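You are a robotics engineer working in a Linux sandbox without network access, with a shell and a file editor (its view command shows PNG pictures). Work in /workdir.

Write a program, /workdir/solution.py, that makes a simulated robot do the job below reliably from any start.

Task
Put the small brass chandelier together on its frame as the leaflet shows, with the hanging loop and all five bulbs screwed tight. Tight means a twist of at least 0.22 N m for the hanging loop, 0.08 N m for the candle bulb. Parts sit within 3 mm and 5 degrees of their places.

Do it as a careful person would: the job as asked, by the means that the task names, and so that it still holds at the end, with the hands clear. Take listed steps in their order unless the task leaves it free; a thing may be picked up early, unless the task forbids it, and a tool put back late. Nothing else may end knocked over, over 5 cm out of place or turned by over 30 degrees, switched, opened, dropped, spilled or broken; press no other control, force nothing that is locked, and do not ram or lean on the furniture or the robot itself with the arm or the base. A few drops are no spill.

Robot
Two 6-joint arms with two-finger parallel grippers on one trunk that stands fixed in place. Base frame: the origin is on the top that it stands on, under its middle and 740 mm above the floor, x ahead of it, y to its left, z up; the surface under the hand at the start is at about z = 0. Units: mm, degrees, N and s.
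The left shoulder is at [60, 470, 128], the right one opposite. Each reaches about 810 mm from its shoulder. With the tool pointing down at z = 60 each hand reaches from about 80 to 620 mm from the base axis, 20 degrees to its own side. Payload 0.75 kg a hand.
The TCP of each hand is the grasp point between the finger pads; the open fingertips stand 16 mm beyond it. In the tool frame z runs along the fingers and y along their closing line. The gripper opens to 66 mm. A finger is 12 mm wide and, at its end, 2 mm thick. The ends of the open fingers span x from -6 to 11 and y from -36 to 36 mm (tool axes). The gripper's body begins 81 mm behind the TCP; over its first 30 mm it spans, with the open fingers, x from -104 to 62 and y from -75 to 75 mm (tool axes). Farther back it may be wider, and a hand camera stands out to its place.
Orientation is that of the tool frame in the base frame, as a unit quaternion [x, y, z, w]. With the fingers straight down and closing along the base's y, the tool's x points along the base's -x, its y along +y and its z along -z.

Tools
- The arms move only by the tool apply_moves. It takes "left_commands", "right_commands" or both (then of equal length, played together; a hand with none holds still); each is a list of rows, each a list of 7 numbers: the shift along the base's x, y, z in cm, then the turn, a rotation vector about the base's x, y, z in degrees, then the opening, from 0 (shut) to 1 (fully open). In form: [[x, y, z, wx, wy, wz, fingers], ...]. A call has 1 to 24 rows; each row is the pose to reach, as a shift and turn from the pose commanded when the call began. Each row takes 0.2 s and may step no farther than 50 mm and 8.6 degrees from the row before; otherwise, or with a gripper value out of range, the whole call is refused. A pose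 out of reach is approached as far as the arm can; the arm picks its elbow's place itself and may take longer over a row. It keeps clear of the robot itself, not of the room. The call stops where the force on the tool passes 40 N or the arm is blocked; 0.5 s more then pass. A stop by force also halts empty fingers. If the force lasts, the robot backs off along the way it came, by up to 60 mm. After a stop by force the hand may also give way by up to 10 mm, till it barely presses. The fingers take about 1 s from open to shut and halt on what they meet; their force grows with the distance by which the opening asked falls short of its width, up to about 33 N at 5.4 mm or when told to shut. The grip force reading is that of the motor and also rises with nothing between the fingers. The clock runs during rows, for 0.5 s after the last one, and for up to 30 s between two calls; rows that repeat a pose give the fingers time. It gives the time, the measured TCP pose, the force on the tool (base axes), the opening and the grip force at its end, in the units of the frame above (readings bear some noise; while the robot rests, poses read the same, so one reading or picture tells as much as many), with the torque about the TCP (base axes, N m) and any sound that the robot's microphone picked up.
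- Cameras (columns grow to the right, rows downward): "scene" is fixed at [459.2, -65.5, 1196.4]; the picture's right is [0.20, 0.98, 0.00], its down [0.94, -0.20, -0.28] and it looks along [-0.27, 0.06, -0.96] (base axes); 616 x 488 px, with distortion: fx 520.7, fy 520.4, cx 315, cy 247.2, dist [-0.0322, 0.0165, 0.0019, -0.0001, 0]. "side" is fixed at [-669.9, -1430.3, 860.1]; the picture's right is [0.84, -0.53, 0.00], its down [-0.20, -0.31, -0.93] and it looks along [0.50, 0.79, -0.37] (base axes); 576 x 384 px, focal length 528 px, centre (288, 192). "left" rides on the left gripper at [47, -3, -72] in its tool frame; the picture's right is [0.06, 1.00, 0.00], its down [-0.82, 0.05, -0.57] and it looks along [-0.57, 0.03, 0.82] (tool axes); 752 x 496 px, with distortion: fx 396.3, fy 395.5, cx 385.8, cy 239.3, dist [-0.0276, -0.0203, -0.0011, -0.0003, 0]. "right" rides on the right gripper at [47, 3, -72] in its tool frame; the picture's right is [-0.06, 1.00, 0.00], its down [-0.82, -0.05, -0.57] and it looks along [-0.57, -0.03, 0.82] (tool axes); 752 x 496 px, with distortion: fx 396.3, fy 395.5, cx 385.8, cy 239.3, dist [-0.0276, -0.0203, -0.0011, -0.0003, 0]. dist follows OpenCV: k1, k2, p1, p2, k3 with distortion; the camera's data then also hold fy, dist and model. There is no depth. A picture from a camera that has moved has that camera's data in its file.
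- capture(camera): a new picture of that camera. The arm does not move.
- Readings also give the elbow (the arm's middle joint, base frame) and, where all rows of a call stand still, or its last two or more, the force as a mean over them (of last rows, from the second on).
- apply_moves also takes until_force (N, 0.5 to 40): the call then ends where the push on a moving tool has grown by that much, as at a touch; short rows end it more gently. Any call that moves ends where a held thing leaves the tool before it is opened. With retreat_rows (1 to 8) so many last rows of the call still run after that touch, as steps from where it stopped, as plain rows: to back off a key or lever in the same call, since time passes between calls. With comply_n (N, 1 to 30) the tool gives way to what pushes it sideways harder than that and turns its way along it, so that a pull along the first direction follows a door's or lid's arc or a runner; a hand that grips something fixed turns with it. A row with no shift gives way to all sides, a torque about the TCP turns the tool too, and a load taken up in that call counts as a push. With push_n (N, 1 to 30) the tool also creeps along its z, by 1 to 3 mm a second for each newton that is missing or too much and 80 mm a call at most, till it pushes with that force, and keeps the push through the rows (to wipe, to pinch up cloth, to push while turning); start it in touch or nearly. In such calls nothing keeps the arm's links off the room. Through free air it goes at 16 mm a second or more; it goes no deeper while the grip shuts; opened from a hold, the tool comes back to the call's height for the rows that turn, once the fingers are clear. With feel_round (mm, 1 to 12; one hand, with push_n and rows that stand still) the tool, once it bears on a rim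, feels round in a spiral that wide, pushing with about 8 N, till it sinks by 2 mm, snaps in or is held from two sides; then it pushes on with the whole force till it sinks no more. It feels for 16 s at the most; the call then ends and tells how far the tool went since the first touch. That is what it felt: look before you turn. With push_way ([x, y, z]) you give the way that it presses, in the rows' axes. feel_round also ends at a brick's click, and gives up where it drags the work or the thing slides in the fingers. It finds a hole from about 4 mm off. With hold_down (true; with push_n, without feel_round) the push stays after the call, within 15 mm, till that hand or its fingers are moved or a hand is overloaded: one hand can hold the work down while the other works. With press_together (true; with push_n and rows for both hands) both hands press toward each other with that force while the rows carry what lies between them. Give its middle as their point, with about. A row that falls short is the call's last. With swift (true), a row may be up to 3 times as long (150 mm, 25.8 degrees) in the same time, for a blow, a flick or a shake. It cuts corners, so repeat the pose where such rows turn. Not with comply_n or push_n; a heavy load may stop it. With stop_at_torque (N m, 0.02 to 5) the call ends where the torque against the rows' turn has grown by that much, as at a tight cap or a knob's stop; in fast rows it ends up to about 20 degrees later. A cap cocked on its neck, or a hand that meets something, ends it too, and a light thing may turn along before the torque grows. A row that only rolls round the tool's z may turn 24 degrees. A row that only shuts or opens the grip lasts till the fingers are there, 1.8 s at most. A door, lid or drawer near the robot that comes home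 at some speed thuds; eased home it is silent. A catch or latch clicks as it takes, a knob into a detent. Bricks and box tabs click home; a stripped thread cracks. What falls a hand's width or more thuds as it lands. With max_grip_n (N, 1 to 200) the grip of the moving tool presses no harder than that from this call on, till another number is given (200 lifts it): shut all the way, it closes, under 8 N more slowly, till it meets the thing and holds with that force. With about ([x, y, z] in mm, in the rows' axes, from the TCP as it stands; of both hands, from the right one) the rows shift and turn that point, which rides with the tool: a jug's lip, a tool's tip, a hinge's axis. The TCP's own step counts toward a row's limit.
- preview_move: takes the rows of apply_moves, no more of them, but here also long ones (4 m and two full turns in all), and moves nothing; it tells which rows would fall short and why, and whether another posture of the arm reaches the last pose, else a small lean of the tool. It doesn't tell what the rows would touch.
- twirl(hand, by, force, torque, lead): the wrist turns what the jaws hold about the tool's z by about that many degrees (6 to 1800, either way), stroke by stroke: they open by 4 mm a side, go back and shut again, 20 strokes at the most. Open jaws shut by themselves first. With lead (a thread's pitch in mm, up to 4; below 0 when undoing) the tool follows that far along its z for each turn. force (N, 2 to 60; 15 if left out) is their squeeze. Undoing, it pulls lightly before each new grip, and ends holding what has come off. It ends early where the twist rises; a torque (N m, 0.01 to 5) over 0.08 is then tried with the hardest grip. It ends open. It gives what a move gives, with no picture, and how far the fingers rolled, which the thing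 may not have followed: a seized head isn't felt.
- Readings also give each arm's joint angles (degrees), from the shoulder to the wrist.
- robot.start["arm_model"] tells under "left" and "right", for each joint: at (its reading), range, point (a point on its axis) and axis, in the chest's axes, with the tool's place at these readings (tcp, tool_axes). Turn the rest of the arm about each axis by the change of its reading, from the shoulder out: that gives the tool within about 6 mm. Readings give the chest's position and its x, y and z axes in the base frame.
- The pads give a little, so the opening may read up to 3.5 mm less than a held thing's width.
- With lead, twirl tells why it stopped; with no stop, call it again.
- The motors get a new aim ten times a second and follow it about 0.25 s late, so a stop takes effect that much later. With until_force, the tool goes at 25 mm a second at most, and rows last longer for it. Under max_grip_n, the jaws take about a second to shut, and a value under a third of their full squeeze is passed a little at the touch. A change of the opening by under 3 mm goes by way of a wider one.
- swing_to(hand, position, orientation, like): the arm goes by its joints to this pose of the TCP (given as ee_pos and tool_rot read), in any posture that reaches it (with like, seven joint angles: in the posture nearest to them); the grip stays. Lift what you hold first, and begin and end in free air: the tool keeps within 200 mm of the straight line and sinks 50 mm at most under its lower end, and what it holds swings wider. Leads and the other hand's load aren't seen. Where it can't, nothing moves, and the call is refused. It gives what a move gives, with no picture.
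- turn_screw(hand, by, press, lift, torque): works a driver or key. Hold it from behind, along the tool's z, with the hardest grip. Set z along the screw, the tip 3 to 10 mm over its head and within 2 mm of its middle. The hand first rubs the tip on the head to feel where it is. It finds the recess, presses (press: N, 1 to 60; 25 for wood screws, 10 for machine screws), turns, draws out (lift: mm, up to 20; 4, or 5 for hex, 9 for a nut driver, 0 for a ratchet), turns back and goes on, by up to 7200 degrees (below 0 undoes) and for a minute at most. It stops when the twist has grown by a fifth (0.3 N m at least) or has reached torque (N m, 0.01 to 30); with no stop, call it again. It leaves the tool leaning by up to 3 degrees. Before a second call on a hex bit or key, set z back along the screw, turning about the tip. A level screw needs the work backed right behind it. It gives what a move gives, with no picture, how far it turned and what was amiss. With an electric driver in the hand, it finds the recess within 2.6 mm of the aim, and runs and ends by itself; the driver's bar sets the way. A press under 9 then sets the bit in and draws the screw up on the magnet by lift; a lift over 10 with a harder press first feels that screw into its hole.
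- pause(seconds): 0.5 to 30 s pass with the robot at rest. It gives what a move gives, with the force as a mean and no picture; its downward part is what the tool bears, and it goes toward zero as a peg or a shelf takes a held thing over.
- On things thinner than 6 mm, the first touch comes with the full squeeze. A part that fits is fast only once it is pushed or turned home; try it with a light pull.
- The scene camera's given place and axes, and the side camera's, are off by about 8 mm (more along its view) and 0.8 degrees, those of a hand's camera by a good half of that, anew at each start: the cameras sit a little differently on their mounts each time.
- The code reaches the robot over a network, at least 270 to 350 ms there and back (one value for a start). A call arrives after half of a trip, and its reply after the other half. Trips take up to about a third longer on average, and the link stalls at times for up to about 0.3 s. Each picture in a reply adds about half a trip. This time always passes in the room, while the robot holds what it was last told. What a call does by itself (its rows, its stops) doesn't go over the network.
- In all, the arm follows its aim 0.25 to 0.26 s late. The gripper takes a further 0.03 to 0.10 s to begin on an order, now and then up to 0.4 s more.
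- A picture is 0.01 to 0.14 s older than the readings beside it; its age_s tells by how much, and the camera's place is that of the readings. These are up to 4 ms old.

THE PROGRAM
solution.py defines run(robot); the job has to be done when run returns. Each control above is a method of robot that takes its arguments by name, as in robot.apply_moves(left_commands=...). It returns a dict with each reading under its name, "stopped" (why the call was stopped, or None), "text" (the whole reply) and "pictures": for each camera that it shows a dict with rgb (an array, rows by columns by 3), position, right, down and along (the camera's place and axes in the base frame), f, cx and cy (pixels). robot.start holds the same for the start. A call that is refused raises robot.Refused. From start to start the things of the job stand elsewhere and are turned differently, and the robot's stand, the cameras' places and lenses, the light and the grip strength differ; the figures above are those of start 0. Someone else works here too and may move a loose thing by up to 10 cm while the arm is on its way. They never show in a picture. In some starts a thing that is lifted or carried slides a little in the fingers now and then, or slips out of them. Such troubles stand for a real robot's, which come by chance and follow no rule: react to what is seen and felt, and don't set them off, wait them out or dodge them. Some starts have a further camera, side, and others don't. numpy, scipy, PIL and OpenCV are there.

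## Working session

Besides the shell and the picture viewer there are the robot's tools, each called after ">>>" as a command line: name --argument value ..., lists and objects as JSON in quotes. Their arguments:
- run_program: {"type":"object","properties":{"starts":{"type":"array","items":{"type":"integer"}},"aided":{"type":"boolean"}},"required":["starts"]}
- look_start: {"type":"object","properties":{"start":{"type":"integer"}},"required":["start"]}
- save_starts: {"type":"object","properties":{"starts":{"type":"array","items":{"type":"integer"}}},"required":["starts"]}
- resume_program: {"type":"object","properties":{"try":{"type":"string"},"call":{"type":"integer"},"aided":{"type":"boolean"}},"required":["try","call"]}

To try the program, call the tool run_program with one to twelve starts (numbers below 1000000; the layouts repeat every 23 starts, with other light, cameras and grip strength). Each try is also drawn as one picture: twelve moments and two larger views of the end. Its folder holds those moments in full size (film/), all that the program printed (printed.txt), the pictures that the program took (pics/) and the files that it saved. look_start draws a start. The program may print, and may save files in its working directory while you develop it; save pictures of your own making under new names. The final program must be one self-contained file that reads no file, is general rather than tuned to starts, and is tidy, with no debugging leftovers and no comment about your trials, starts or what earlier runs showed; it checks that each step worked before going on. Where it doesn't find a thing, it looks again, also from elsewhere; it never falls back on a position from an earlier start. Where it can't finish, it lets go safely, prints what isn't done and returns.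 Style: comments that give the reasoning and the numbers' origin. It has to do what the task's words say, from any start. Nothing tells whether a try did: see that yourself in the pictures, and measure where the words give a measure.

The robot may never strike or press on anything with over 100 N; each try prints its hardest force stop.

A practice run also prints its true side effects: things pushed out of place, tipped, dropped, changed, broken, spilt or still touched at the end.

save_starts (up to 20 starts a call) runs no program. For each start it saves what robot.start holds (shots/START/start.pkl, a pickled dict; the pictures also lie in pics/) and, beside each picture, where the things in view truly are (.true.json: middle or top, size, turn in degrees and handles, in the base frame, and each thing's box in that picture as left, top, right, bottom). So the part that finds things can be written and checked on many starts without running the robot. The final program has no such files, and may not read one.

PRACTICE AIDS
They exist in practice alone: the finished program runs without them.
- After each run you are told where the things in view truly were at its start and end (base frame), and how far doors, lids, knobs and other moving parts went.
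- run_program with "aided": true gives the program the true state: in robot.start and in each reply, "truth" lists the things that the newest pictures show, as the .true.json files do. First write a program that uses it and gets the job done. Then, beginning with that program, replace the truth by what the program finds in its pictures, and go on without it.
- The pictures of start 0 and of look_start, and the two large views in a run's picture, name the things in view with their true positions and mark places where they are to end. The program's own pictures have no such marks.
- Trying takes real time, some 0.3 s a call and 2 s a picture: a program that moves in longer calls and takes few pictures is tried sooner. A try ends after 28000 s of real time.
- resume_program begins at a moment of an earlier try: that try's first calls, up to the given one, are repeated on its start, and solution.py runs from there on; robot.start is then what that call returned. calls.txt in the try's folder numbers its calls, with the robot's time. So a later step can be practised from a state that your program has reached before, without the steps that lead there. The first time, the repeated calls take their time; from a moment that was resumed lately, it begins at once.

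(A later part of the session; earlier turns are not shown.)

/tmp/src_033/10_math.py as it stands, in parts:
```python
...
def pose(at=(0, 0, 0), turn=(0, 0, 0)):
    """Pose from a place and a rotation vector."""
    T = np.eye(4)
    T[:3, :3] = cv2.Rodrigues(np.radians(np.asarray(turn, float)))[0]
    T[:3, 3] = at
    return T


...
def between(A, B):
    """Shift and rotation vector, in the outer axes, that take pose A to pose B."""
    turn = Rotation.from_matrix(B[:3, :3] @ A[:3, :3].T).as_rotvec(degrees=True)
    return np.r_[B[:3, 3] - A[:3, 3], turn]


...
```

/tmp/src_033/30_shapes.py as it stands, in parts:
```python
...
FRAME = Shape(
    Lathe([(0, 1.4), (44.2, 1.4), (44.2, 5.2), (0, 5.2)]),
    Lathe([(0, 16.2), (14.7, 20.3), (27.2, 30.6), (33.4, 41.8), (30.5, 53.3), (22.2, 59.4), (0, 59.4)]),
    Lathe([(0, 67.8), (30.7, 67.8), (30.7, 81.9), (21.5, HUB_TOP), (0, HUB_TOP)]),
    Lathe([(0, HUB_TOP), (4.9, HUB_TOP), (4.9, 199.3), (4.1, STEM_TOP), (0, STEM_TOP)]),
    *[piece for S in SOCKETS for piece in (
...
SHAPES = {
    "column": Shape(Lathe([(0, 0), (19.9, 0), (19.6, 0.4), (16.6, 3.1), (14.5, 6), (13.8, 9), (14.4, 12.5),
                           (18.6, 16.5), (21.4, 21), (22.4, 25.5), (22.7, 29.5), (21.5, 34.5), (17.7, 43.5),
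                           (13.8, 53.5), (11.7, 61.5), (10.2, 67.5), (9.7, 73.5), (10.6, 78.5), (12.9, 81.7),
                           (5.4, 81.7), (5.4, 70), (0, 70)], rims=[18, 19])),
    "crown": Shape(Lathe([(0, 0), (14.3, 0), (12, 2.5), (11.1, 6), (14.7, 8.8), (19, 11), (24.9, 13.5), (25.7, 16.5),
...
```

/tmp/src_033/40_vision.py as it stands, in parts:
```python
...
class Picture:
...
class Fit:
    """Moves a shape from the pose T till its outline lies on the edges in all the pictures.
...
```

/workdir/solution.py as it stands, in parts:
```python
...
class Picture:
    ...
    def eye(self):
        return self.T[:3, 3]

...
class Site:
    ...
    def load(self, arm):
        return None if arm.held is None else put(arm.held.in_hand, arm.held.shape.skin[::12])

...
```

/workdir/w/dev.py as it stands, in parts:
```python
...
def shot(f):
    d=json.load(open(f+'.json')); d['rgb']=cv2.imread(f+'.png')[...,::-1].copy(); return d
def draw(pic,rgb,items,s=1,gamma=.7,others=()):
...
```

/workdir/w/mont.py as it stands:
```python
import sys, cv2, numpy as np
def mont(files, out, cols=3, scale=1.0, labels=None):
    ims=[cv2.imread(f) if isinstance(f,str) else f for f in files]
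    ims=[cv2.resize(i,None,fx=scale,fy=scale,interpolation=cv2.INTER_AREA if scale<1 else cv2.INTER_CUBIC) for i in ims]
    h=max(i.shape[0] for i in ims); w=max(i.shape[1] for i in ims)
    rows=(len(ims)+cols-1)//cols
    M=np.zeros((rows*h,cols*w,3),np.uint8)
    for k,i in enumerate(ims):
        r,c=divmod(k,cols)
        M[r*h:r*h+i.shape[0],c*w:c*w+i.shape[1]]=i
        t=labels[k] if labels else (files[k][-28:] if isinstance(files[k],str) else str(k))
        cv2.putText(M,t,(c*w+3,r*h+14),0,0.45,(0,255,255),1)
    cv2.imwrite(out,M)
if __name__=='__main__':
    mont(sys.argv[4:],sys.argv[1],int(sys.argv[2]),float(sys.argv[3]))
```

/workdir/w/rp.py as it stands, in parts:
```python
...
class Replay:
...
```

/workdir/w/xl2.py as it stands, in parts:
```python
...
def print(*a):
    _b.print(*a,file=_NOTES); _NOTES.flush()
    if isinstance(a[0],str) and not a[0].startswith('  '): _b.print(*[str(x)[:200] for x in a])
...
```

```bash
cd /workdir; sed -n 250,460p src/80_hands.py; cat /tmp/r1.py; cat w/rp.py; cat w/mk.py
```

```text
        return best[1:]

    # -- picking up

    def spot(self, arm, thing):
        """Measures a part anew from close by, and tells whether it is there."""
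        picture, others = arm.picture(), [(FRAME, self.frame), *self.blockers(thing)]
        pivot = pose(self.middle(thing))
        tries = pivot @ poses(grid(span(6, 1.5), span(6, 1.5), span(4.5, 1.5), [0], [0], [0])) @ inv(pivot) @ thing.T
        starts = thing.T, tries[match(picture, thing.shape, thing.T, tries, 2.5, others)[0].argmax()]
        fit = max([Fit([picture], thing.shape, T, pivot, [4, 4, 2, 1, 1, 5], (8, 6, 4, 3, 3), others, guess=thing.T)
                   for T in starts], key=lambda fit: fit.hits)
        note(" spot", between(thing.T, fit.T), fit.seen, round(fit.share, 2), picture=picture, T=fit.T, thing=thing)  #DBG
        there = fit.share > 0.45 and fit.hits > 25
        if there:
            thing.T = fit.T
        return there

    def measure_held(self, arm, picture):
        """Measures how the part sits in the fingers, and returns how far (mm and degrees together)
        it has slid along the pads, swung between them or rolled on them."""
        thing, tool = arm.held, picture.T @ inv(arm.lens(arm.error))
        guess = tool @ thing.in_hand
        x, _, z = -thing.in_hand[:3, 2]
        pivot = tool @ pose([1, 0, thing.how.depth]) @ spin(1, np.degrees(np.arctan2(x, z)))  # z down the part
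        shifts = pivot @ poses(grid(span(8, 1), span(3, 0.75), span(8, 1), [0], [0], [0])) @ inv(pivot)
        starts = [guess] + [shifts[match(picture, thing.shape, T, shifts @ T, 2.5)[0].argmax()] @ T
                            for T in pivot @ spin(1, sorted(span(20, 4), key=abs)) @ inv(pivot) @ guess]
        unswung = [Fit([picture], thing.shape, T, pivot, [3, 1.5, 3, 0.3, 0.3, 3], (8, 6, 4, 3, 3)) for T in starts[:2]]
        swung = [Fit([picture], thing.shape, T, pivot, [3, 1.5, 3, 1.5, 2, 3], (8, 6, 4, 3, 3)) for T in starts]

        def slide(fit):
            return between(np.eye(4), inv(pivot) @ fit.T @ inv(guess) @ pivot)[:5]

        # A fit gains nothing by hiding its outline behind the fingers. One picture tells a swing
        # only to some degrees, so it has to fit clearly better, and a small slide is the likelier.
        fit = max(unswung + swung, key=lambda fit: fit.hits / max(fit.seen, unswung[0].seen, 1)
                  - 0.06 * (fit in swung) - 0.006 * np.linalg.norm(slide(fit)))
        note(" held", slide(fit), fit.seen, round(fit.share, 2), "est tilt", angle_between(fit.T[:3, 2], UP), picture=picture, T=fit.T, thing=thing)  #DBG
        if fit.share < 0.45:
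            raise Trouble(f"the {thing.kind} does not sit in the fingers as it should")
        thing.T, thing.in_hand = fit.T, inv(tool) @ fit.T
        return np.linalg.norm(slide(fit))

    def reach_for(self, arm, thing, tool, width):
        """Takes the open fingers round a part; tool() gives their pose from what is known of the part.
        A loose one is looked at twice on the way, as someone may move it at any time."""
        self.park(self.other(arm))
        self.travel(arm, arm.joints_for(drawn_back(tool())))
        arm.grip(width)
        if not self.spot(arm, thing) and not thing.place:
            raise Lost(thing)
        arm.follow(arm.straight(tool()), speed=15)
        there = self.spot(arm, thing) or thing.place
        if there:
            arm.settle(tool(), 1.2)
        if not there or np.linalg.norm(between(arm.tool, tool())[:3]) > 6:
            self.withdraw(arm)
            raise Trouble(f"the {arm.hand} hand does not get to the {thing.kind}") if there else Lost(thing)

    def withdraw(self, arm):
        arm.follow(arm.straight(drawn_back(arm.tool)), speed=15)

    def pick(self, place, arm, thing, T, how, grip):
        thing.T, thing.how, thing.grip = T, how, grip
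        place.tried.append(T @ grip)
        self.reach_for(arm, thing, lambda: thing.T @ grip, open_for(how.width))
        arm.shut(how.force)
        note(" shut", arm.width, between(thing.T @ grip, arm.tool))  #DBG
        if not -4 < arm.width - how.width < 3:
            self.let_go(arm, how.width)
            raise Lost(thing)
        thing.in_hand, thing.spare_spot = inv(arm.tool) @ thing.T, thing.T
        arm.held = thing
        arm.follow(arm.straight(raised(arm.tool, 50)), speed=15)
        self.measure_held(arm, arm.picture())

    def let_go(self, arm, width):
        arm.held = None
        arm.relax()
        arm.grip(open_for(max(width, arm.width)))
        self.withdraw(arm)

    def set_down(self, arm):
        """Sets the held part on its spare spot. It may hang lower in the fingers than is known, so
        the hand goes down slowly and stops at a touch."""
        thing = arm.held
        tools = thing.spare_spot @ np.array([inv(thing.in_hand), thing.grip])
        tool = tools[0 if rate_pick(self.room(arm), tools, thing.how)[0] > 0 else 1]
        self.travel(arm, arm.joints_for(raised(tool, 55)))
        if not arm.follow(arm.straight(raised(tool, 20)), speed=4, until_force=12):
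            arm.settle(raised(tool, 18), tries=3)
            arm.follow(arm.straight(raised(tool, -3)), speed=4, touching=True, until_force=12)
        note(" set down", between(tool, arm.tool), arm.force, arm.width)  #DBG
        thing.T = thing.spare_spot
        self.let_go(arm, thing.how.width)

    # -- putting on

    def carry(self, arm, place):
        """Takes the held part over its place, turned so that the hand has most room."""
        thing = arm.held
        score = self.rate_place(arm, place, thing.in_hand, thing.how.width)
        if score.max() < 0:
            raise Trouble(f"the {arm.hand} hand can't bring the {thing.kind} to its place")
        fitting = Fitting(arm, place, YAWS[(np.roll(score, 1) + 10 * score + np.roll(score, -1)).argmax()])
        self.travel(arm, arm.joints_for(fitting.tool(place.mouth + 22)))
        return fitting

    def put_on(self, arm, place):
        """Takes the held part to its place, lowers it till it rests, starts its thread if it has one, and lets go."""
        thing, fitting = arm.held, self.carry(arm, place)
        for _ in range(5):
            picture = arm.picture()
            if self.measure_held(arm, picture) > 7:
                fitting = self.carry(arm, place)
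                continue
            self.sight_frame(picture)
            fit = Fit([picture], FRAME, self.frame, place.at(place.mouth), [1, 1, 1, 0.3, 0.3, 0.3], (4, 3, 2), self.blockers())
            fitting.error = fit.T @ inv(self.frame)
            note(" local", between(place.seat, fitting.error @ place.seat), fit.seen, round(fit.share, 2), picture=picture, T=fit.T)  #DBG
            if fitting.hover() and fitting.lower() or not fitting.comes_off():
                thing.place, place.thing = place, thing
                thing.T = place.at(place.rest) @ spin(2, between(place.seat, thing.T)[5])
                return self.let_go(arm, thing.how.width)
        raise Trouble(f"the {thing.kind} does not go on")

    # -- screwing

    def choose_stroke(self, place):
        """The arm that can give the part the longest clockwise turn: that angle, and the hand's yaw and pitch at its start."""
        best = (0, None)
        for arm in sorted(self.arms, key=lambda arm: -abs(arm.q - self.parked(arm)).max()):
            room = self.room(arm, place.thing)
            for pitch in THREADS[place.kind].pitches:
                low, high = (place.at(z) @ grip_on(GRIPS[place.kind], YAWS, pitch) for z in (place.seat[2, 3], place.rest))
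                free = rate(room, [low, np.roll(high, 1, 0)], FULL_WIDTH) > 7
                starts = np.flatnonzero(rate(room, [high, drawn_back(high, 0.5), drawn_back(high)], FULL_WIDTH) > 0)
                for first in starts:
                    angle = 7.5 * np.argmin(np.r_[np.roll(free[::-1], first + 1), False])
                    # Another pitch or the other arm has to be clearly better.
                    if angle > best[0] + (0 if best[1] is arm and best[3] == pitch else 15):
                        best = (angle, arm, YAWS[first], pitch)
        if best[0] < 3 * LAST_TURN:
            raise Trouble(f"neither hand has room to turn the {place.kind}")
        note(" stroke", best[0], best[1].hand, *best[2:])  #DBG
        return best

    def screw(self, place):
        """Turns the part stroke by stroke till it is tight. Returns the arm that did it, or None."""
        thing, kind, thread, width = place.thing, place.kind, THREADS[place.kind], GRIPS[place.kind].width
        angle, arm, first, pitch = self.choose_stroke(place)
        last = first - angle + LAST_TURN

        def tool(yaw):
            return place.at(np.clip(thing.T[2, 3], place.seat[2, 3], place.rest)) @ grip_on(GRIPS[kind], yaw, pitch)

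        def sweep(start, end, **options):
            return arm.follow(arm.joints_for(tool(np.linspace(start, end, int(abs(end - start) / 4) + 2)[1:])), **options)

        def yaw_of(T):
            """The yaw of a hand that closes along T's y."""
            x, y, _ = place.seat[:3, :3].T @ T[:3, 1]
            return (np.degrees(np.arctan2(-x, y)) - last + 20) % 360 + last - 20

        def tight(yaw):
            """Turns on in small steps. One high reading may be chance, so it takes two."""
            high = 0
            for turn in range(3, LAST_TURN + 1, 3):
                sweep(yaw, yaw - turn, touching=True)
                note("   try", turn, arm.moment * 100, arm.width, yaw_of(arm.tool) - yaw)  #DBG
                high += arm.moment[2] > thread.twist
                if high == 2:
                    return True

        # The fingers take the loop's ring by its flat sides; shutting, they turn it the last few degrees.
        yaw = min(first, (yaw_of(thing.T) - last) % 180 + last) if kind == "loop" else first
        self.reach_for(arm, thing, lambda: tool(yaw), thread.opening)
        turns, stops = (place.rest - place.seat[2, 3]) / thread.lead, 0
        for _ in range(int(1.6 * turns * 360 / (first - last)) + 6):
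            arm.shut(thread.force)
            note("  shut", arm.width, between(tool(yaw), arm.tool), arm.moment * 100)  #DBG
            if arm.width < width - 5:
                self.let_go(arm, width)
                raise Lost(thing)
            if arm.width > width + 3 and tight(yaw):  # the ring stands askew, and the fingers can't turn it
                break
            stopped = sweep(yaw, last, touching=True, stop_at_torque=0.6 * thread.twist)
            start, yaw = yaw, yaw_of(arm.tool)
            note("  swept", start, yaw, between(tool(yaw), arm.tool), arm.force, arm.moment * 100, arm.width)  #DBG
            # A stop goes by the twist beyond the friction, and is itself over the twist asked for.
            # Weak fingers slip soon after it; then four stops in a row will do.
            stops = stops + 1 if stopped else 0
            if (stopped or arm.moment[2] > 0.6 * thread.twist) and tight(yaw) or stops == 4:
                break
            thing.T = raised(thing.T, -thread.lead * (start - yaw) / 360)
            arm.relax()
            arm.grip(thread.opening)
            sweep(yaw_of(arm.tool), first)
            yaw = first
            arm.settle(tool(yaw), 2)
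        else:
            self.let_go(arm, width)
            return None
        thing.T = place.seat @ spin(2, yaw_of(arm.tool))
        self.let_go(arm, width)
        return arm
import sys; sys.path.insert(0,'/workdir/w')
from rp import *
run=sys.argv[1]; last=int(sys.argv[2]); G={'__name__':'sol'}; os.chdir('/tmp'); exec(open(f'/workdir/runs/{run}/solution.py').read(),G)
R=Replay(run); R.L=R.L[:last]
S=G['Site']; sf=S.sight_frame
def sight(job,p):
    a=p.arm
    if not a.held: return sf(job,p)
    T0,e0,t0=p.T,a.error,a.tool; ok=sf(job,p)
    print(R.i,a.held.kind,ok,'cam',G['between'](T0,p.T),'tool',G['between'](t0,a.tool),'lens',(a.error-e0)[11:],'rd',G['between'](p.reading,a.reading),'part',(a.tool@a.held.in_hand)[:3,3],a.held.T[:3,3],job.frame[:3,3],flush=True)
    return ok
S.sight_frame=sight
F=G['Fitting']; tell=F.tell
def t2(f,tag):
    if tag=='over': print('  over',R.i,(f.arm.tool@f.arm.held.in_hand)[:3,3],(f.error@f.place.at(f.place.mouth))[:3,3],f.arm.reading[:3,3],f.arm.tool[:3,3],f.arm.q)
F.tell=t2
try: G['_run'](G['Spy'](R))
except End: pass
# replays a run offline with its own solution.py and pickles the job's state at each call of the named methods
import sys,pickle,glob,json,cv2,numpy as np,os
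class End(BaseException): pass
class Replay:
    class Refused(Exception): pass
    def __init__(s,run):
        s.d=f'/workdir/runs/{run}'; s.L=pickle.load(open(s.d+'/log.pkl','rb')); s.i=0
        st=int(run.split('start')[1]); fs=sorted(glob.glob(s.d+'/pics/*.png'),key=lambda f:int(os.path.basename(f).split('_')[0]))
        s.fs=[f for f in fs if not os.path.basename(f).startswith('000_')]
        s.start=pickle.load(open(f'/workdir/shots/{st}/start.pkl','rb'))
    def __getattr__(s,name):
        def f(**kw):
            if s.i>=len(s.L): raise End
            e=s.L[s.i]; s.i+=1; assert e['name']==name,(s.i,e['name'],name); r=dict(e['r'])
            if name=='capture':
                f=s.fs.pop(0); d=json.load(open(f[:-4]+'.json')); d['rgb']=cv2.imread(f)[...,::-1].copy(); d['file']=f; r['pictures']={kw['camera']:d}
            return r
        return f
if __name__=='__main__':
    run=sys.argv[1]; stop=int(sys.argv[2]); G={'__name__':'sol'}; exec(open(f'/workdir/runs/{run}/solution.py').read(),G)
    os.chdir('/tmp'); R=Replay(run); D=[]
    P=G['Picture']; init=P.__init__
    def i2(s,shot): init(s,shot); s.file=shot.get('file')
    P.__init__=i2
    def snap(job,pictures,tag):
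        D.append(dict(tag=tag,n=R.i,frame=job.frame,err=[a.error for a in job.arms],things=[(t.kind,t.T,bool(t.place)) for t in job.things],truth=job.robot.truth,
            pics=[dict(file=p.file,T=p.T,robot=p.robot,free=p.free.astype(bool),hand=p.arm.hand if p.arm else None) for p in pictures]))
        pickle.dump(D,open(f'/tmp/ds_{run}.pkl','wb'))
        if len(D)>=stop: raise End
    S=G['Search']; idf=S.identify; lk=G['likely']
    def identify(job,pictures,points): snap(job,pictures,'identify'); idf(job,pictures,points)
    S.identify=identify
    def likely(pictures,shape,*a):
        if shape is G['SHAPES']['leaflet']: f=sys._getframe(1).f_locals; snap(f['self'],f['pictures'],'leaflet')
        return lk(pictures,shape,*a)
    G['likely']=likely
    try: G['_run'](G['Spy'](R))
    except End: pass
# mk.py [experiment.py|-] [state.pkl]  : debug build ; mk.py final : tidy build
import sys,glob,json,pickle,numpy as np
src=''.join(open(f).read() for f in sorted(glob.glob('/workdir/src/[0-9]*.py')))
if sys.argv[1:]==['final']:
    out=''.join(l for l in src.splitlines(True) if '#DBG' not in l)
else:
    S=json.loads(json.dumps(pickle.load(open(sys.argv[2],'rb')),default=lambda a:a.tolist())) if len(sys.argv)>2 else None
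    out=src+'\n'+open('/workdir/w/xl2.py').read()+f'STATE={S!r}\n'+(open(sys.argv[1]).read() if sys.argv[1:] and sys.argv[1]!='-' else '')
    if S: print('resume at',S['n'])
open('/workdir/solution.py','w').write(out); compile(out,'solution.py','exec')
```

```bash
cd /workdir; cat w/xl2.py; cat > /tmp/r2.py <<'E'
import sys; sys.path.insert(0,'/workdir/w')
from rp import *
np.set_printoptions(precision=2,suppress=True,linewidth=200)
run=sys.argv[1]; G={'__name__':'sol'}; os.chdir('/tmp'); exec(open(f'/workdir/runs/{run}/solution.py').read(),G)
R=Replay(run)
st=R.start
inv=G['inv']
mount={h:inv(G['read_pose'](h,st))@G['camera_pose'](st['pictures'][h]) for h in ('left','right')}
last={h:G['read_pose'](h,st) for h in mount}
fs=list(R.fs)
n=0
for i,e in enumerate(R.L):
    r=e['r']
    if e['name']=='capture':
        f=fs.pop(0); d=json.load(open(f[:-4]+'.json')); h=e['kw']['camera'] if 'kw' in e else None
        if n==0: print(e.keys(), r.keys(), d.keys())
        n+=1
        h=h or os.path.basename(f)[:-4].split('_')[-1]
        if h in mount:
            P=G['camera_pose'](d)@inv(mount[h])
            own=G['between'](P,G['read_pose'](h,r)) if h+'_ee_pos' in r else None
            print(i,h,'vs last',G['between'](P,last[h]),'vs own',own,d.get('age_s'))
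    else:
        for h in mount:
            if h+'_ee_pos' in r: last[h]=G['read_pose'](h,r)
E
python3 /tmp/r2.py 036_start7019 | head -70
```

```text
import pickle,time as _time
np.set_printoptions(precision=1,suppress=True,linewidth=220)
np.set_printoptions(legacy='1.25')
NAMES={'brass column':'column','brass crown':'crown','candle sleeve':'sleeve','candle bulb':'bulb','hanging loop':'loop','leaflet':'leaflet','bulb holder':'holder'}
LOG=[]; KEPT=[]; SPY=[None]
import builtins as _b; _NOTES=open('notes.txt','w')
def print(*a):
    _b.print(*a,file=_NOTES); _NOTES.flush()
    if isinstance(a[0],str) and not a[0].startswith('  '): _b.print(*[str(x)[:200] for x in a])
def _f(x):
    if isinstance(x,(float,np.floating)): return str(round(float(x),2))
    if isinstance(x,tuple): return '('+' '.join(map(_f,x))+')'
    return str(x)
def note(*a,picture=None,T=None,thing=None):
    s=SPY[0]; txt=' '.join(map(_f,a)); tag=''
    if picture is not None:
        KEPT.append(dict(tag=txt,hand=picture.arm.hand,n=s.n,shot=picture.shot,T=picture.T,given=picture.given,tool=picture.T@inv(picture.arm.lens(picture.arm.error)),width=picture.arm.width,fit=T,kind=thing.kind if thing else 'frame')); tag=f'[k{len(KEPT)-1}]'
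    if thing is not None and s.truth:
        c=put(T,thing.shape.middle[None])[0]; L=[t for t in s.truth if NAMES.get(t['name'])==thing.kind]
        if L: t=min(L,key=lambda t:np.linalg.norm(t['centre']-c)); tag+=f" est-truth {c-t['centre']} tilt {t['tilt']}"
    print(s.n,txt,tag)
_develop=Arm.develop
def _dev(self,shot):
    p=_develop(self,shot); p.shot=SPY[0].shots; return p
Arm.develop=_dev
_run=globals().get('run')
def run(robot):
    t0=_time.process_time()
    try: (globals().get('xrun') or _run)(Spy(robot))
    finally: pickle.dump(LOG,open('log.pkl','wb')); pickle.dump(KEPT,open('kept.pkl','wb')); print('cpu',round(_time.process_time()-t0),'calls',SPY[0].n)
class Spy:
    def __init__(s,robot): s.r=robot; s.start=robot.start; s.Refused=robot.Refused; s.n=0; s.shots=0; s.truth=robot.start.get('truth'); SPY[0]=s
    def __getattr__(s,name):
        def f(**kw):
            s.n+=1; r=getattr(s.r,name)(**kw); s.shots+=name=='capture'
            LOG.append(dict(n=s.n,name=name,kw=kw,r={k:v for k,v in r.items() if k!='pictures'}))
            if name=='capture': s.truth=r.get('truth')
            if r.get('stopped'): print('  STOP',s.n,r['stopped'][:200])
            for l in r['text'].split('\n'):
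                if not l.startswith(('time','left_','right_','chest','left joints','right joints','stops so far','stopped')) and name!='capture': print('  TEXT',s.n,l[:200])
            return r
        return f
def resume(sp,cls,fx=300):
    P={h:sp.r.capture(camera=h)['pictures'][h] for h in HANDS}; sp.start=dict(sp.r.pause(seconds=.5),pictures=P)
    s=cls(sp); s.frame=s.first_frame=np.array(STATE.get('frame',pose([fx,10,0]))); s.frame_fixed=True; s.floor=0; sp.n=STATE['n']+3
    for k,T,H in STATE['things']: t=Thing(k,np.array(T)); t.in_hand=None if H is None else np.array(H); s.things.append(t)
    for i,a in enumerate(s.arms):
        a.error=np.array(STATE['err'][i]); a.view=a.develop(P[a.hand])
        if 'aim' in STATE:
            a.aim=np.array(STATE['aim'][i]); a.opening=STATE['opening'][i]; a.held=None if STATE['held'][i] is None else s.things[STATE['held'][i]]
    s.margin=lambda a:20
    s.sight_frame=lambda p:True
    return s
def dump(s,name):
    pickle.dump(dict(frame=s.frame.tolist(),err=[a.error.tolist() for a in s.arms],things=[(t.kind,t.T.tolist(),None if t.in_hand is None else t.in_hand.tolist()) for t in s.things],n=s.robot.n,
      aim=[a.aim.tolist() for a in s.arms],opening=[a.opening for a in s.arms],held=[s.things.index(a.held) if a.held else None for a in s.arms]),open(name+'.pkl','wb')); print('MARK',name,s.robot.n)
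def truth_of(s,arm,kind,near):
    arm.picture(); L=[t for t in s.robot.truth or [] if NAMES.get(t['name'])==kind]
    if L: t=min(L,key=lambda t:np.linalg.norm(t['centre']-near)); print('   truth',{k:v for k,v in t.items() if k not in('box','name','size')})
def park(s,a):
    sg=1 if a.hand=='left' else -1
    s.travel(a,a.joints_for(pose([200,sg*330,330])@hand_pose(-sg*45,25)))
dict_keys(['n', 'name', 'kw', 'r']) dict_keys(['stopped', 'text', 'taken', 'truth']) dict_keys(['position', 'right', 'down', 'along', 'f', 'cx', 'cy', 'fy', 'dist', 'model', 'age_s'])
4 left vs last [ 2.3  3.  -0.2 -0.  -0.1 -0. ] vs own None 0.025
7 left vs last [ 2.8  0.3  0.4 -0.1 -0.1  0.1] vs own None 0.034
9 left vs last [-0.5  1.7 -0.1  0.  -0.2 -0. ] vs own None 0.035
11 left vs last [ 0.8  2.4 -0.8  0.1 -0.2  0.2] vs own None 0.026
13 left vs last [ 2.8  1.9  0.8 -0.1 -0.2 -0. ] vs own None 0.047
16 right vs last [ 0.6  0.1  0.   0.  -0.   0. ] vs own None 0.042
20 right vs last [ 0.4 -0.2 -0.3  0.1 -0.  -0.1] vs own None 0.047
22 right vs last [ 0.2 -0.2  0.1  0.  -0.1 -0.1] vs own None 0.038
24 right vs last [ 0.1  0.1 -0.1 -0.1 -0.  -0.1] vs own None 0.052
26 right vs last [ 0.8  0.2  0.2  0.1 -0.  -0.1] vs own None 0.039
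29 left vs last [-0.7  1.9 -0.5  0.1 -0.1 -0. ] vs own None 0.04
31 left vs last [ 0.3 -0.1 -0.5  0.1  0.1  0. ] vs own None 0.037
33 left vs last [ 1.8 -0.3 -0.4 -0.  -0.   0. ] vs own None 0.035
35 left vs last [ 0.3 -0.4  0.4  0.1  0.1 -0.1] vs own None 0.025
37 left vs last [ 1.7 -0.3  0.5 -0.1  0.  -0.1] vs own None 0.026
39 left vs last [ 1.9 -0.1  0.1  0.   0.  -0.1] vs own None 0.025
41 left vs last [-0.1  2.7  0.8  0.  -0.1  0. ] vs own None 0.037
44 right vs last [ 0.5 -0.1 -0.  -0.1 -0.  -0.1] vs own None 0.044
46 right vs last [ 0.1 -0.4 -0.2 -0.1 -0.2 -0.2] vs own None 0.034
48 right vs last [ 0.2 -0.4  0.2  0.1 -0.1 -0.1] vs own None 0.028
50 right vs last [ 0.6 -0.5  0.  -0.  -0.1 -0.1] vs own None 0.048
52 right vs last [ 0.2 -0.3  0.3 -0.1 -0.1 -0.2] vs own None 0.053
54 right vs last [ 0.1 -0.6 -0.  -0.  -0.2 -0. ] vs own None 0.042
56 right vs last [ 0.  -0.  -0.2 -0.2 -0.1 -0. ] vs own None 0.035
60 left vs last [ 0.3  2.9 -0.8  0.1 -0.2  0.1] vs own None 0.039
62 left vs last [ 0.6  2.6 -0.7  0.  -0.3  0.1] vs own None 0.025
71 left vs last [ 0.5  2.9 -0.8  0.1 -0.3  0.1] vs own None 0.043
74 left vs last [ 0.5  0.1 -0.3 -0.   0.1  0. ] vs own None 0.042
81 left vs last [ 0.6  0.1 -0.9  0.1  0.1  0.1] vs own None 0.05
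84 left vs last [-0.4  1.6 -0.6  0.1 -0.1  0.1] vs own None 0.043
86 left vs last [-0.3  1.3 -0.7  0.2 -0.1  0.2] vs own None 0.029
90 left vs last [-0.5  1.5 -1.2  0.1 -0.   0. ] vs own None 0.023
92 left vs last [ 0.4  2.6 -0.9  0.  -0.1  0.1] vs own None 0.048
101 left vs last [ 0.6  2.6 -0.9  0.1 -0.1  0.1] vs own None 0.044
103 left vs last [ 0.1  2.7 -0.5  0.1 -0.2  0. ] vs own None 0.023
115 left vs last [ 1.5  0.1 -0.5 -0.   0.   0. ] vs own None 0.046
117 left vs last [ 1.4  0.1 -0.7 -0.  -0.   0.1] vs own None 0.028
122 left vs last [ 1.3  0.1 -0.8  0.   0.1  0.1] vs own None 0.025
124 left vs last [ 0.2  2.6 -0.7  0.2 -0.2  0.1] vs own None 0.026
137 left vs last [ 0.2  2.6 -0.6  0.2 -0.2  0.1] vs own None 0.041
139 left vs last [ 0.3  2.7 -0.6  0.1 -0.2  0. ] vs own None 0.037
149 left vs last [ 0.3  2.6 -0.9  0.2 -0.2  0.1] vs own None 0.051
158 left vs last [ 0.1  2.7 -0.6  0.1 -0.2 -0. ] vs own None 0.045
175 left vs last [ 0.2  2.8 -0.8  0.1 -0.2  0.1] vs own None 0.039
178 left vs last [-0.7  0.5  0.3  0.2 -0.1  0. ] vs own None 0.052
180 left vs last [ 1.5  3.3  0.3  0.1 -0.2  0. ] vs own None 0.047
182 left vs last [ 2.2  2.5  0.7 -0.1 -0.2  0. ] vs own None 0.039
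184 left vs last [-0.4  0.2  0.6  0.1 -0.  -0.1] vs own None 0.03
186 left vs last [ 1.2 -0.2 -0.8 -0.   0.   0.1] vs own None 0.055
190 left vs last [ 0.1  2.3 -0.5  0.2 -0.2  0.2] vs own None 0.026
192 left vs last [-0.2  2.3 -0.6  0.  -0.1  0.1] vs own None 0.035
198 left vs last [-0.3  2.1 -1.   0.1 -0.1  0.1] vs own None 0.055
200 left vs last [ 0.6  2.9 -0.7 -0.  -0.2  0.1] vs own None 0.033
212 left vs last [ 0.2  2.8 -0.8  0.  -0.2  0.1] vs own None 0.055
214 left vs last [ 0.5  2.5 -1.   0.  -0.2 -0. ] vs own None 0.051
224 left vs last [ 0.2  2.5 -0.6  0.1 -0.2  0.1] vs own None 0.04
238 left vs last [ 2.2  0.6 -0.6 -0.1 -0.   0. ] vs own None 0.043
240 left vs last [ 2.1  0.1 -0.5 -0.1 -0.1  0.1] vs own None 0.032
245 left vs last [ 2.1  0.3 -0.5 -0.1 -0.   0. ] vs own None 0.056
248 left vs last [ 0.1  2.5 -0.6  0.1 -0.2 -0. ] vs own None 0.052
257 left vs last [-0.1  2.3 -0.8  0.1 -0.2  0.1] vs own None 0.056
260 left vs last [ 1.8 -0.1 -0.5 -0.  -0.1  0.1] vs own None 0.039
262 left vs last [ 2.1  0.  -0.4 -0.1 -0.   0. ] vs own None 0.025
266 left vs last [ 1.8  0.1 -0.7  0.  -0.   0.2] vs own None 0.049
268 left vs last [-0.1  1.5 -0.6  0.1 -0.1  0.1] vs own None 0.027
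283 left vs last [ 0.2  2.2 -1.   0.1 -0.2  0.1] vs own None 0.037
285 left vs last [-0.1  2.4 -0.7  0.1 -0.1  0.1] vs own None 0.029
374 left vs last [-0.4  1.5 -0.9  0.1 -0.1 -0. ] vs own None 0.035
377 left vs last [ 0.5 -0.2 -0.4  0.1 -0.   0.1] vs own None 0.037Exception ignored on flushing sys.stdout:
BrokenPipeError: [Errno 32] Broken pipe
```

```bash
cd /workdir; cat > /tmp/r3.py <<'E'
import sys; sys.path.insert(0,'/workdir/w')
from rp import *
np.set_printoptions(precision=2,suppress=True,linewidth=200)
from scipy.optimize import least_squares
for run in sys.argv[1:]:
  G={'__name__':'sol'}; os.chdir('/tmp'); exec(open(f'/workdir/runs/{run}/solution.py').read(),G)
  R=Replay(run); st=R.start; inv=G['inv']; btw=G['between']
  last={h:G['read_pose'](h,st) for h in ('left','right')}
  D={h:[(last[h],G['camera_pose'](st['pictures'][h]),G['read_joints'](h,st))] for h in last}
  fs=list(R.fs); Q={}
  for i,e in enumerate(R.L):
    r=e['r']
    if e['name']=='capture':
        f=fs.pop(0); d=json.load(open(f[:-4]+'.json')); h=e['kw']['camera']
        if h in D: D[h].append((last[h],G['camera_pose'](d),Q[h]))
    else:
        for h in D:
            if h+'_ee_pos' in r: last[h]=G['read_pose'](h,r); Q[h]=G['read_joints'](h,r)
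  for h in D:
    M=np.array([btw(np.eye(4),inv(T)@C) for T,C,q in D[h]])
    print(run,h,len(M),'start',M[0],'mean',M[1:].mean(0),'sd',M[1:].std(0))
    # base-frame offset model
    A=np.vstack([np.c_[T[:3,:3],np.eye(3)] for T,C,q in D[h]]); y=np.concatenate([(C-T)[:3,3] for T,C,q in D[h]])
    x=np.linalg.lstsq(A,y,rcond=None)[0]; print('   tool',x[:3],'base',x[3:],'res sd',(y-A@x).reshape(-1,3).std(0))
E
python3 /tmp/r3.py 036_start7019 036_start7007 036_start7001 036_start111
```

```text
036_start7019 left 88 start [ 48.5  -4.3 -71.1 -28.  -26.3  83.7] mean [ 47.3  -3.1 -70.9 -28.  -26.5  83.6] sd [1.1 0.9 0.7 0.1 0.1 0.1]
   tool [ 47.5  -2.8 -71.5] base [-1.  -1.4 -0.4] res sd [0.2 0.2 0.2]
036_start7019 right 42 start [ 47.6   3.2 -71.9 -26.8 -28.5  90.3] mean [ 47.4   3.  -71.8 -26.9 -28.6  90.2] sd [0.3 0.4 0.2 0.1 0.1 0.1]
   tool [ 47.5   2.9 -71.4] base [-0.3  0.1  0.4] res sd [0.2 0.2 0.3]
036_start7007 left 29 start [ 47.7  -1.8 -70.9 -28.1 -26.4  83.7] mean [ 47.3  -3.  -71.4 -28.1 -26.4  83.6] sd [0.9 0.9 0.3 0.1 0.1 0.1]
   tool [ 47.5  -2.9 -71.6] base [-0.3  1.2 -0.3] res sd [0.2 0.2 0.2]
036_start7007 right 29 start [ 47.5   3.  -71.7 -26.8 -28.6  90.2] mean [ 47.5   2.8 -71.7 -26.9 -28.5  90.3] sd [0.3 0.4 0.3 0.1 0.1 0.1]
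   tool [ 47.5   2.8 -71.6] base [0.2 0.2 0.2] res sd [0.3 0.2 0.3]
036_start7001 left 32 start [ 48.8  -2.3 -71.4 -28.1 -26.4  83.6] mean [ 48.   -3.5 -71.5 -28.1 -26.4  83.6] sd [1.2 1.2 0.5 0.1 0.1 0.1]
   tool [ 47.5  -2.9 -71.6] base [-1.6  0.7 -0.5] res sd [0.2 0.2 0.2]
036_start7001 right 20 start [ 47.6   3.1 -71.7 -26.9 -28.6  90.1] mean [ 47.4   2.9 -71.9 -26.9 -28.5  90.2] sd [0.4 0.3 0.2 0.1 0.1 0. ]
   tool [ 47.4   2.8 -71.3] base [0.  0.4 0.6] res sd [0.2 0.2 0.2]
036_start111 left 62 start [ 47.8  -4.3 -71.3 -28.1 -26.4  83.6] mean [ 47.3  -2.9 -70.9 -28.1 -26.4  83.6] sd [0.7 1.  0.5 0.1 0.1 0. ]
   tool [ 47.5  -2.8 -71.6] base [-0.3 -1.4 -0.4] res sd [0.2 0.2 0.3]
036_start111 right 51 start [ 47.8   2.7 -71.8 -26.9 -28.6  90.2] mean [ 47.5   2.9 -71.7 -26.9 -28.5  90.2] sd [0.2 0.3 0.3 0.1 0.1 0.1]
   tool [ 47.6   2.8 -71.4] base [-0.2 -0.1  0.3] res sd [0.2 0.2 0.2]
```

```bash
cd /workdir; cat w/ed.py; cat /tmp/t30.py; cat /tmp/t31.py; grep -n "leaflet\|Stopped" runs/036_start7007/notes.txt; ls /tmp/ds_*
```

```text
def sub(p,*pairs):
    p='/workdir/src/'+p; s=open(p).read()
    for a,b in pairs:
        assert a in s,(p,a); s=s.replace(a,b,1)
    open(p,'w').write(s)
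def cut(p,a,b,new):
    p='/workdir/src/'+p; s=open(p).read(); i=s.index(a); j=s.index(b,i) if b else len(s); open(p,'w').write(s[:i]+new+s[j:])
import sys; sys.path.insert(0,'/workdir/w')
from dev import *
D=pickle.load(open('/tmp/ds_034_start111.pkl','rb'))[-1]
P=[];R=[]
for p in D['pics']:
    s=shot(p['file'][:-4]); q=Picture(s); q.T=p['T']; q.free=p['free'].astype(np.float32); P.append(q); R.append(s['rgb'])
sh=SHAPES['leaflet']; T=pose([555.7,-263,0],[0,0,-89.3]); oth=[(FRAME,D['frame'])]
for spread in ([20,20,.1,.1,.1,4],[20,20,5,1,1,4]):
    f=Fit(P,sh,T,T,spread,(8,6,4),oth); print(between(T,f.T),f.seen,f.share)
f=Fit(P,sh,T,T,[20,20,.1,.1,.1,4],(8,6,4),oth); ims=[]
for q,r,p in zip(P,R,D['pics']):
    g=Fit([q],sh,f.T,f.T,[.01]*6,(4,),oth); h=Fit([q],sh,f.T,f.T,[5,5,5,1,1,1],(8,6,4),oth)
    print(p['hand'],g.seen,round(g.share,2),round(h.share,2),between(f.T,h.T))
    if g.seen>100: ims.append(cv2.resize(draw(q,r,[(sh,f.T)],1,others=oth),(752,496)))
ims=ims[:6]
while len(ims)%2: ims.append(0*ims[0])
cv2.imwrite('/tmp/a.png',np.vstack([np.hstack(ims[i:i+2]) for i in range(0,len(ims),2)]))
import sys; sys.path.insert(0,'/workdir/w')
from dev import *
for fn in sys.argv[1:]:
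  for D in pickle.load(open(fn,'rb')):
    if D['tag']!='leaflet': continue
    st=int(fn.split('start')[1][:-4]); P=[]
    for p in D['pics']:
        s=shot(p['file'][:-4]); q=Picture(s); q.T=p['T']; q.free=p['free'].astype(np.float32); q.robot=p['robot']; P.append(q)
    sh=SHAPES['leaflet']; oth=[(FRAME,D['frame'])]
    S=Search.__new__(Search); S.frame=D['frame']; S.things=[]
    views=[S.uncluttered(p) for p in P]; points=TABLE[(TABLE[:, 0] > 400) & (abs(TABLE[:, 1]) < 400)]
    L=likely(views, sh, spin(2, span(48, 4) - 90), points + [50, 0, 0], 8, 3)
    tr=[t for t in truth(st) if t['name']=='leaflet'][0]; c=np.array(tr['centre'][:2])+D['frame'][:2,3]-[350 if st%23 in(9,12) else 300,10]
    out=[]
    for k,(sc,T) in enumerate(L):
        old=Fit(P,sh,T,T,[20,20,.1,.1,.1,4],(8,6,4),oth)
        t0=time.time()
        fits=[Fit(P,sh,T@pose([d,0,0]),T,[20,20,1,.3,.3,4],(8,8,6,6,4,4),oth,guess=T) for d in (0,-8,8)]
        f=max(fits,key=lambda f:f.hits)
        out.append(f"sc {sc:.2f} old {old.share:.2f} {old.T[:2,3]-c if k==0 else ''} new {[round(x.share,2) for x in fits]} {f.hits} {f.T[:2,3]-c}" if k==0 else f"| {sc:.2f} {f.share:.2f} {f.hits} d{np.linalg.norm(f.T[:2,3]-c):.0f}")
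    print(fn[8:-4],len(P),*out,flush=True)
3:30 leaflet 0.3 [ 450.3 -239.9] -77.51 835 0.88 
22:91 leaflet off [0. 0. 0. 0. 0. 0.] -39.02 
23:91 leaflet way 100 [ 22.1  -7.4   0.    0.   -0.  -25. ] 41.03 10.17 
24:91 leaflet grip right [185.  -51.   79.9] [-0.9 -0.2 -0.3] [ 0.3 -0.5 -0.8] 12.3 
27:116 leaflet 0.17 [ 469.3 -250.3] -102.34 608 0.58 
28:132 leaflet 0.23 [ 469.2 -249.8] -102.38 1192 0.5 
29:Stopped: the leaflet is not found. Not done: column, crown, hanging loop, sleeve 1, sleeve 2, sleeve 3, sleeve 4, sleeve 5, bulb 1, bulb 2, bulb 3, bulb 4, bulb 5
/tmp/ds_029_start1.pkl
/tmp/ds_029_start15.pkl
/tmp/ds_029_start2.pkl
/tmp/ds_029_start7.pkl
/tmp/ds_031_start12.pkl
/tmp/ds_031_start15.pkl
/tmp/ds_031_start3.pkl
/tmp/ds_031_start4.pkl
/tmp/ds_032_start10.pkl
/tmp/ds_032_start11.pkl
/tmp/ds_032_start13.pkl
/tmp/ds_032_start5.pkl
/tmp/ds_032_start6.pkl
/tmp/ds_033_start14.pkl
/tmp/ds_033_start16.pkl
/tmp/ds_033_start17.pkl
/tmp/ds_033_start18.pkl
/tmp/ds_033_start8.pkl
/tmp/ds_034_start111.pkl
```

```bash
cd /workdir; export OMP_NUM_THREADS=1; python3 w/rp.py 036_start7007 4 2>&1 | tail -5; cat > /tmp/t30.py <<'E'
import sys; sys.path.insert(0,'/workdir/w')
from dev import *
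D=pickle.load(open('/tmp/ds_036_start7007.pkl','rb'))[-1]
P=[];R=[]
for p in D['pics']:
    s=shot(p['file'][:-4]); q=Picture(s); q.T=p['T']; q.free=p['free'].astype(np.float32); P.append(q); R.append(s['rgb'])
sh=SHAPES['leaflet']; T=pose([469.2,-249.8,0],[0,0,-102.4]); oth=[(FRAME,D['frame'])]
print([t for t in D['truth'] or [] if t['name']=='leaflet'],D['frame'][:3,3])
for spread in ([20,20,1,.3,.3,4],[20,20,5,2,2,4]):
    f=Fit(P,sh,T,T,spread,(8,6,4),oth); print(between(T,f.T),f.seen,f.share)
f=Fit(P,sh,T,T,[20,20,1,.3,.3,4],(8,6,4),oth); ims=[]
for q,r,p in zip(P,R,D['pics']):
    g=Fit([q],sh,f.T,f.T,[.01]*6,(4,),oth); h=Fit([q],sh,f.T,f.T,[5,5,5,1,1,1],(8,6,4),oth)
    print(p['hand'],g.seen,round(g.share,2),round(h.share,2),between(f.T,h.T))
    if g.seen>50: ims.append(cv2.resize(draw(q,r,[(sh,f.T)],1,others=oth),(752,496)))
ims=ims[:6]
while len(ims)%2: ims.append(0*ims[0])
cv2.imwrite('/tmp/a.png',np.vstack([np.hstack(ims[i:i+2]) for i in range(0,len(ims),2)]))
E
python3 /tmp/t30.py
```

```text
[{'name': 'leaflet', 'centre': [475.0, -246.0, 133.0], 'size': [420.0, 193.0, 265.0], 'yaw': -102.0, 'tilt': 0, 'foot_top_z': [0.0, 265.0]}] [296.34   7.45   0.  ]
[ 0.47  0.51 -0.16  0.1  -0.06  0.05] 597 0.6716917922948074
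[ 0.52  0.66 -0.39  0.15 -0.04  0.09] 601 0.6622296173044925
left 39 0.95 0.95 [ 0.13  0.06 -0.06 -0.01  0.   -0.02]
left 28 1.0 1.0 [ 0.8  -0.99  0.37 -0.07  0.15 -0.  ]
left 72 0.97 1.0 [ 1.06 -0.43  0.49 -0.04  0.04 -0.08]
right 158 0.74 1.0 [ 0.42  2.22 -1.41  0.    0.09 -0.13]
right 156 0.01 0.7 [ 1.77  2.38 -3.96 -0.17 -0.3   0.1 ]
right 146 0.99 0.95 [ 0.17  0.82 -0.38 -0.06  0.11 -0.02]
```

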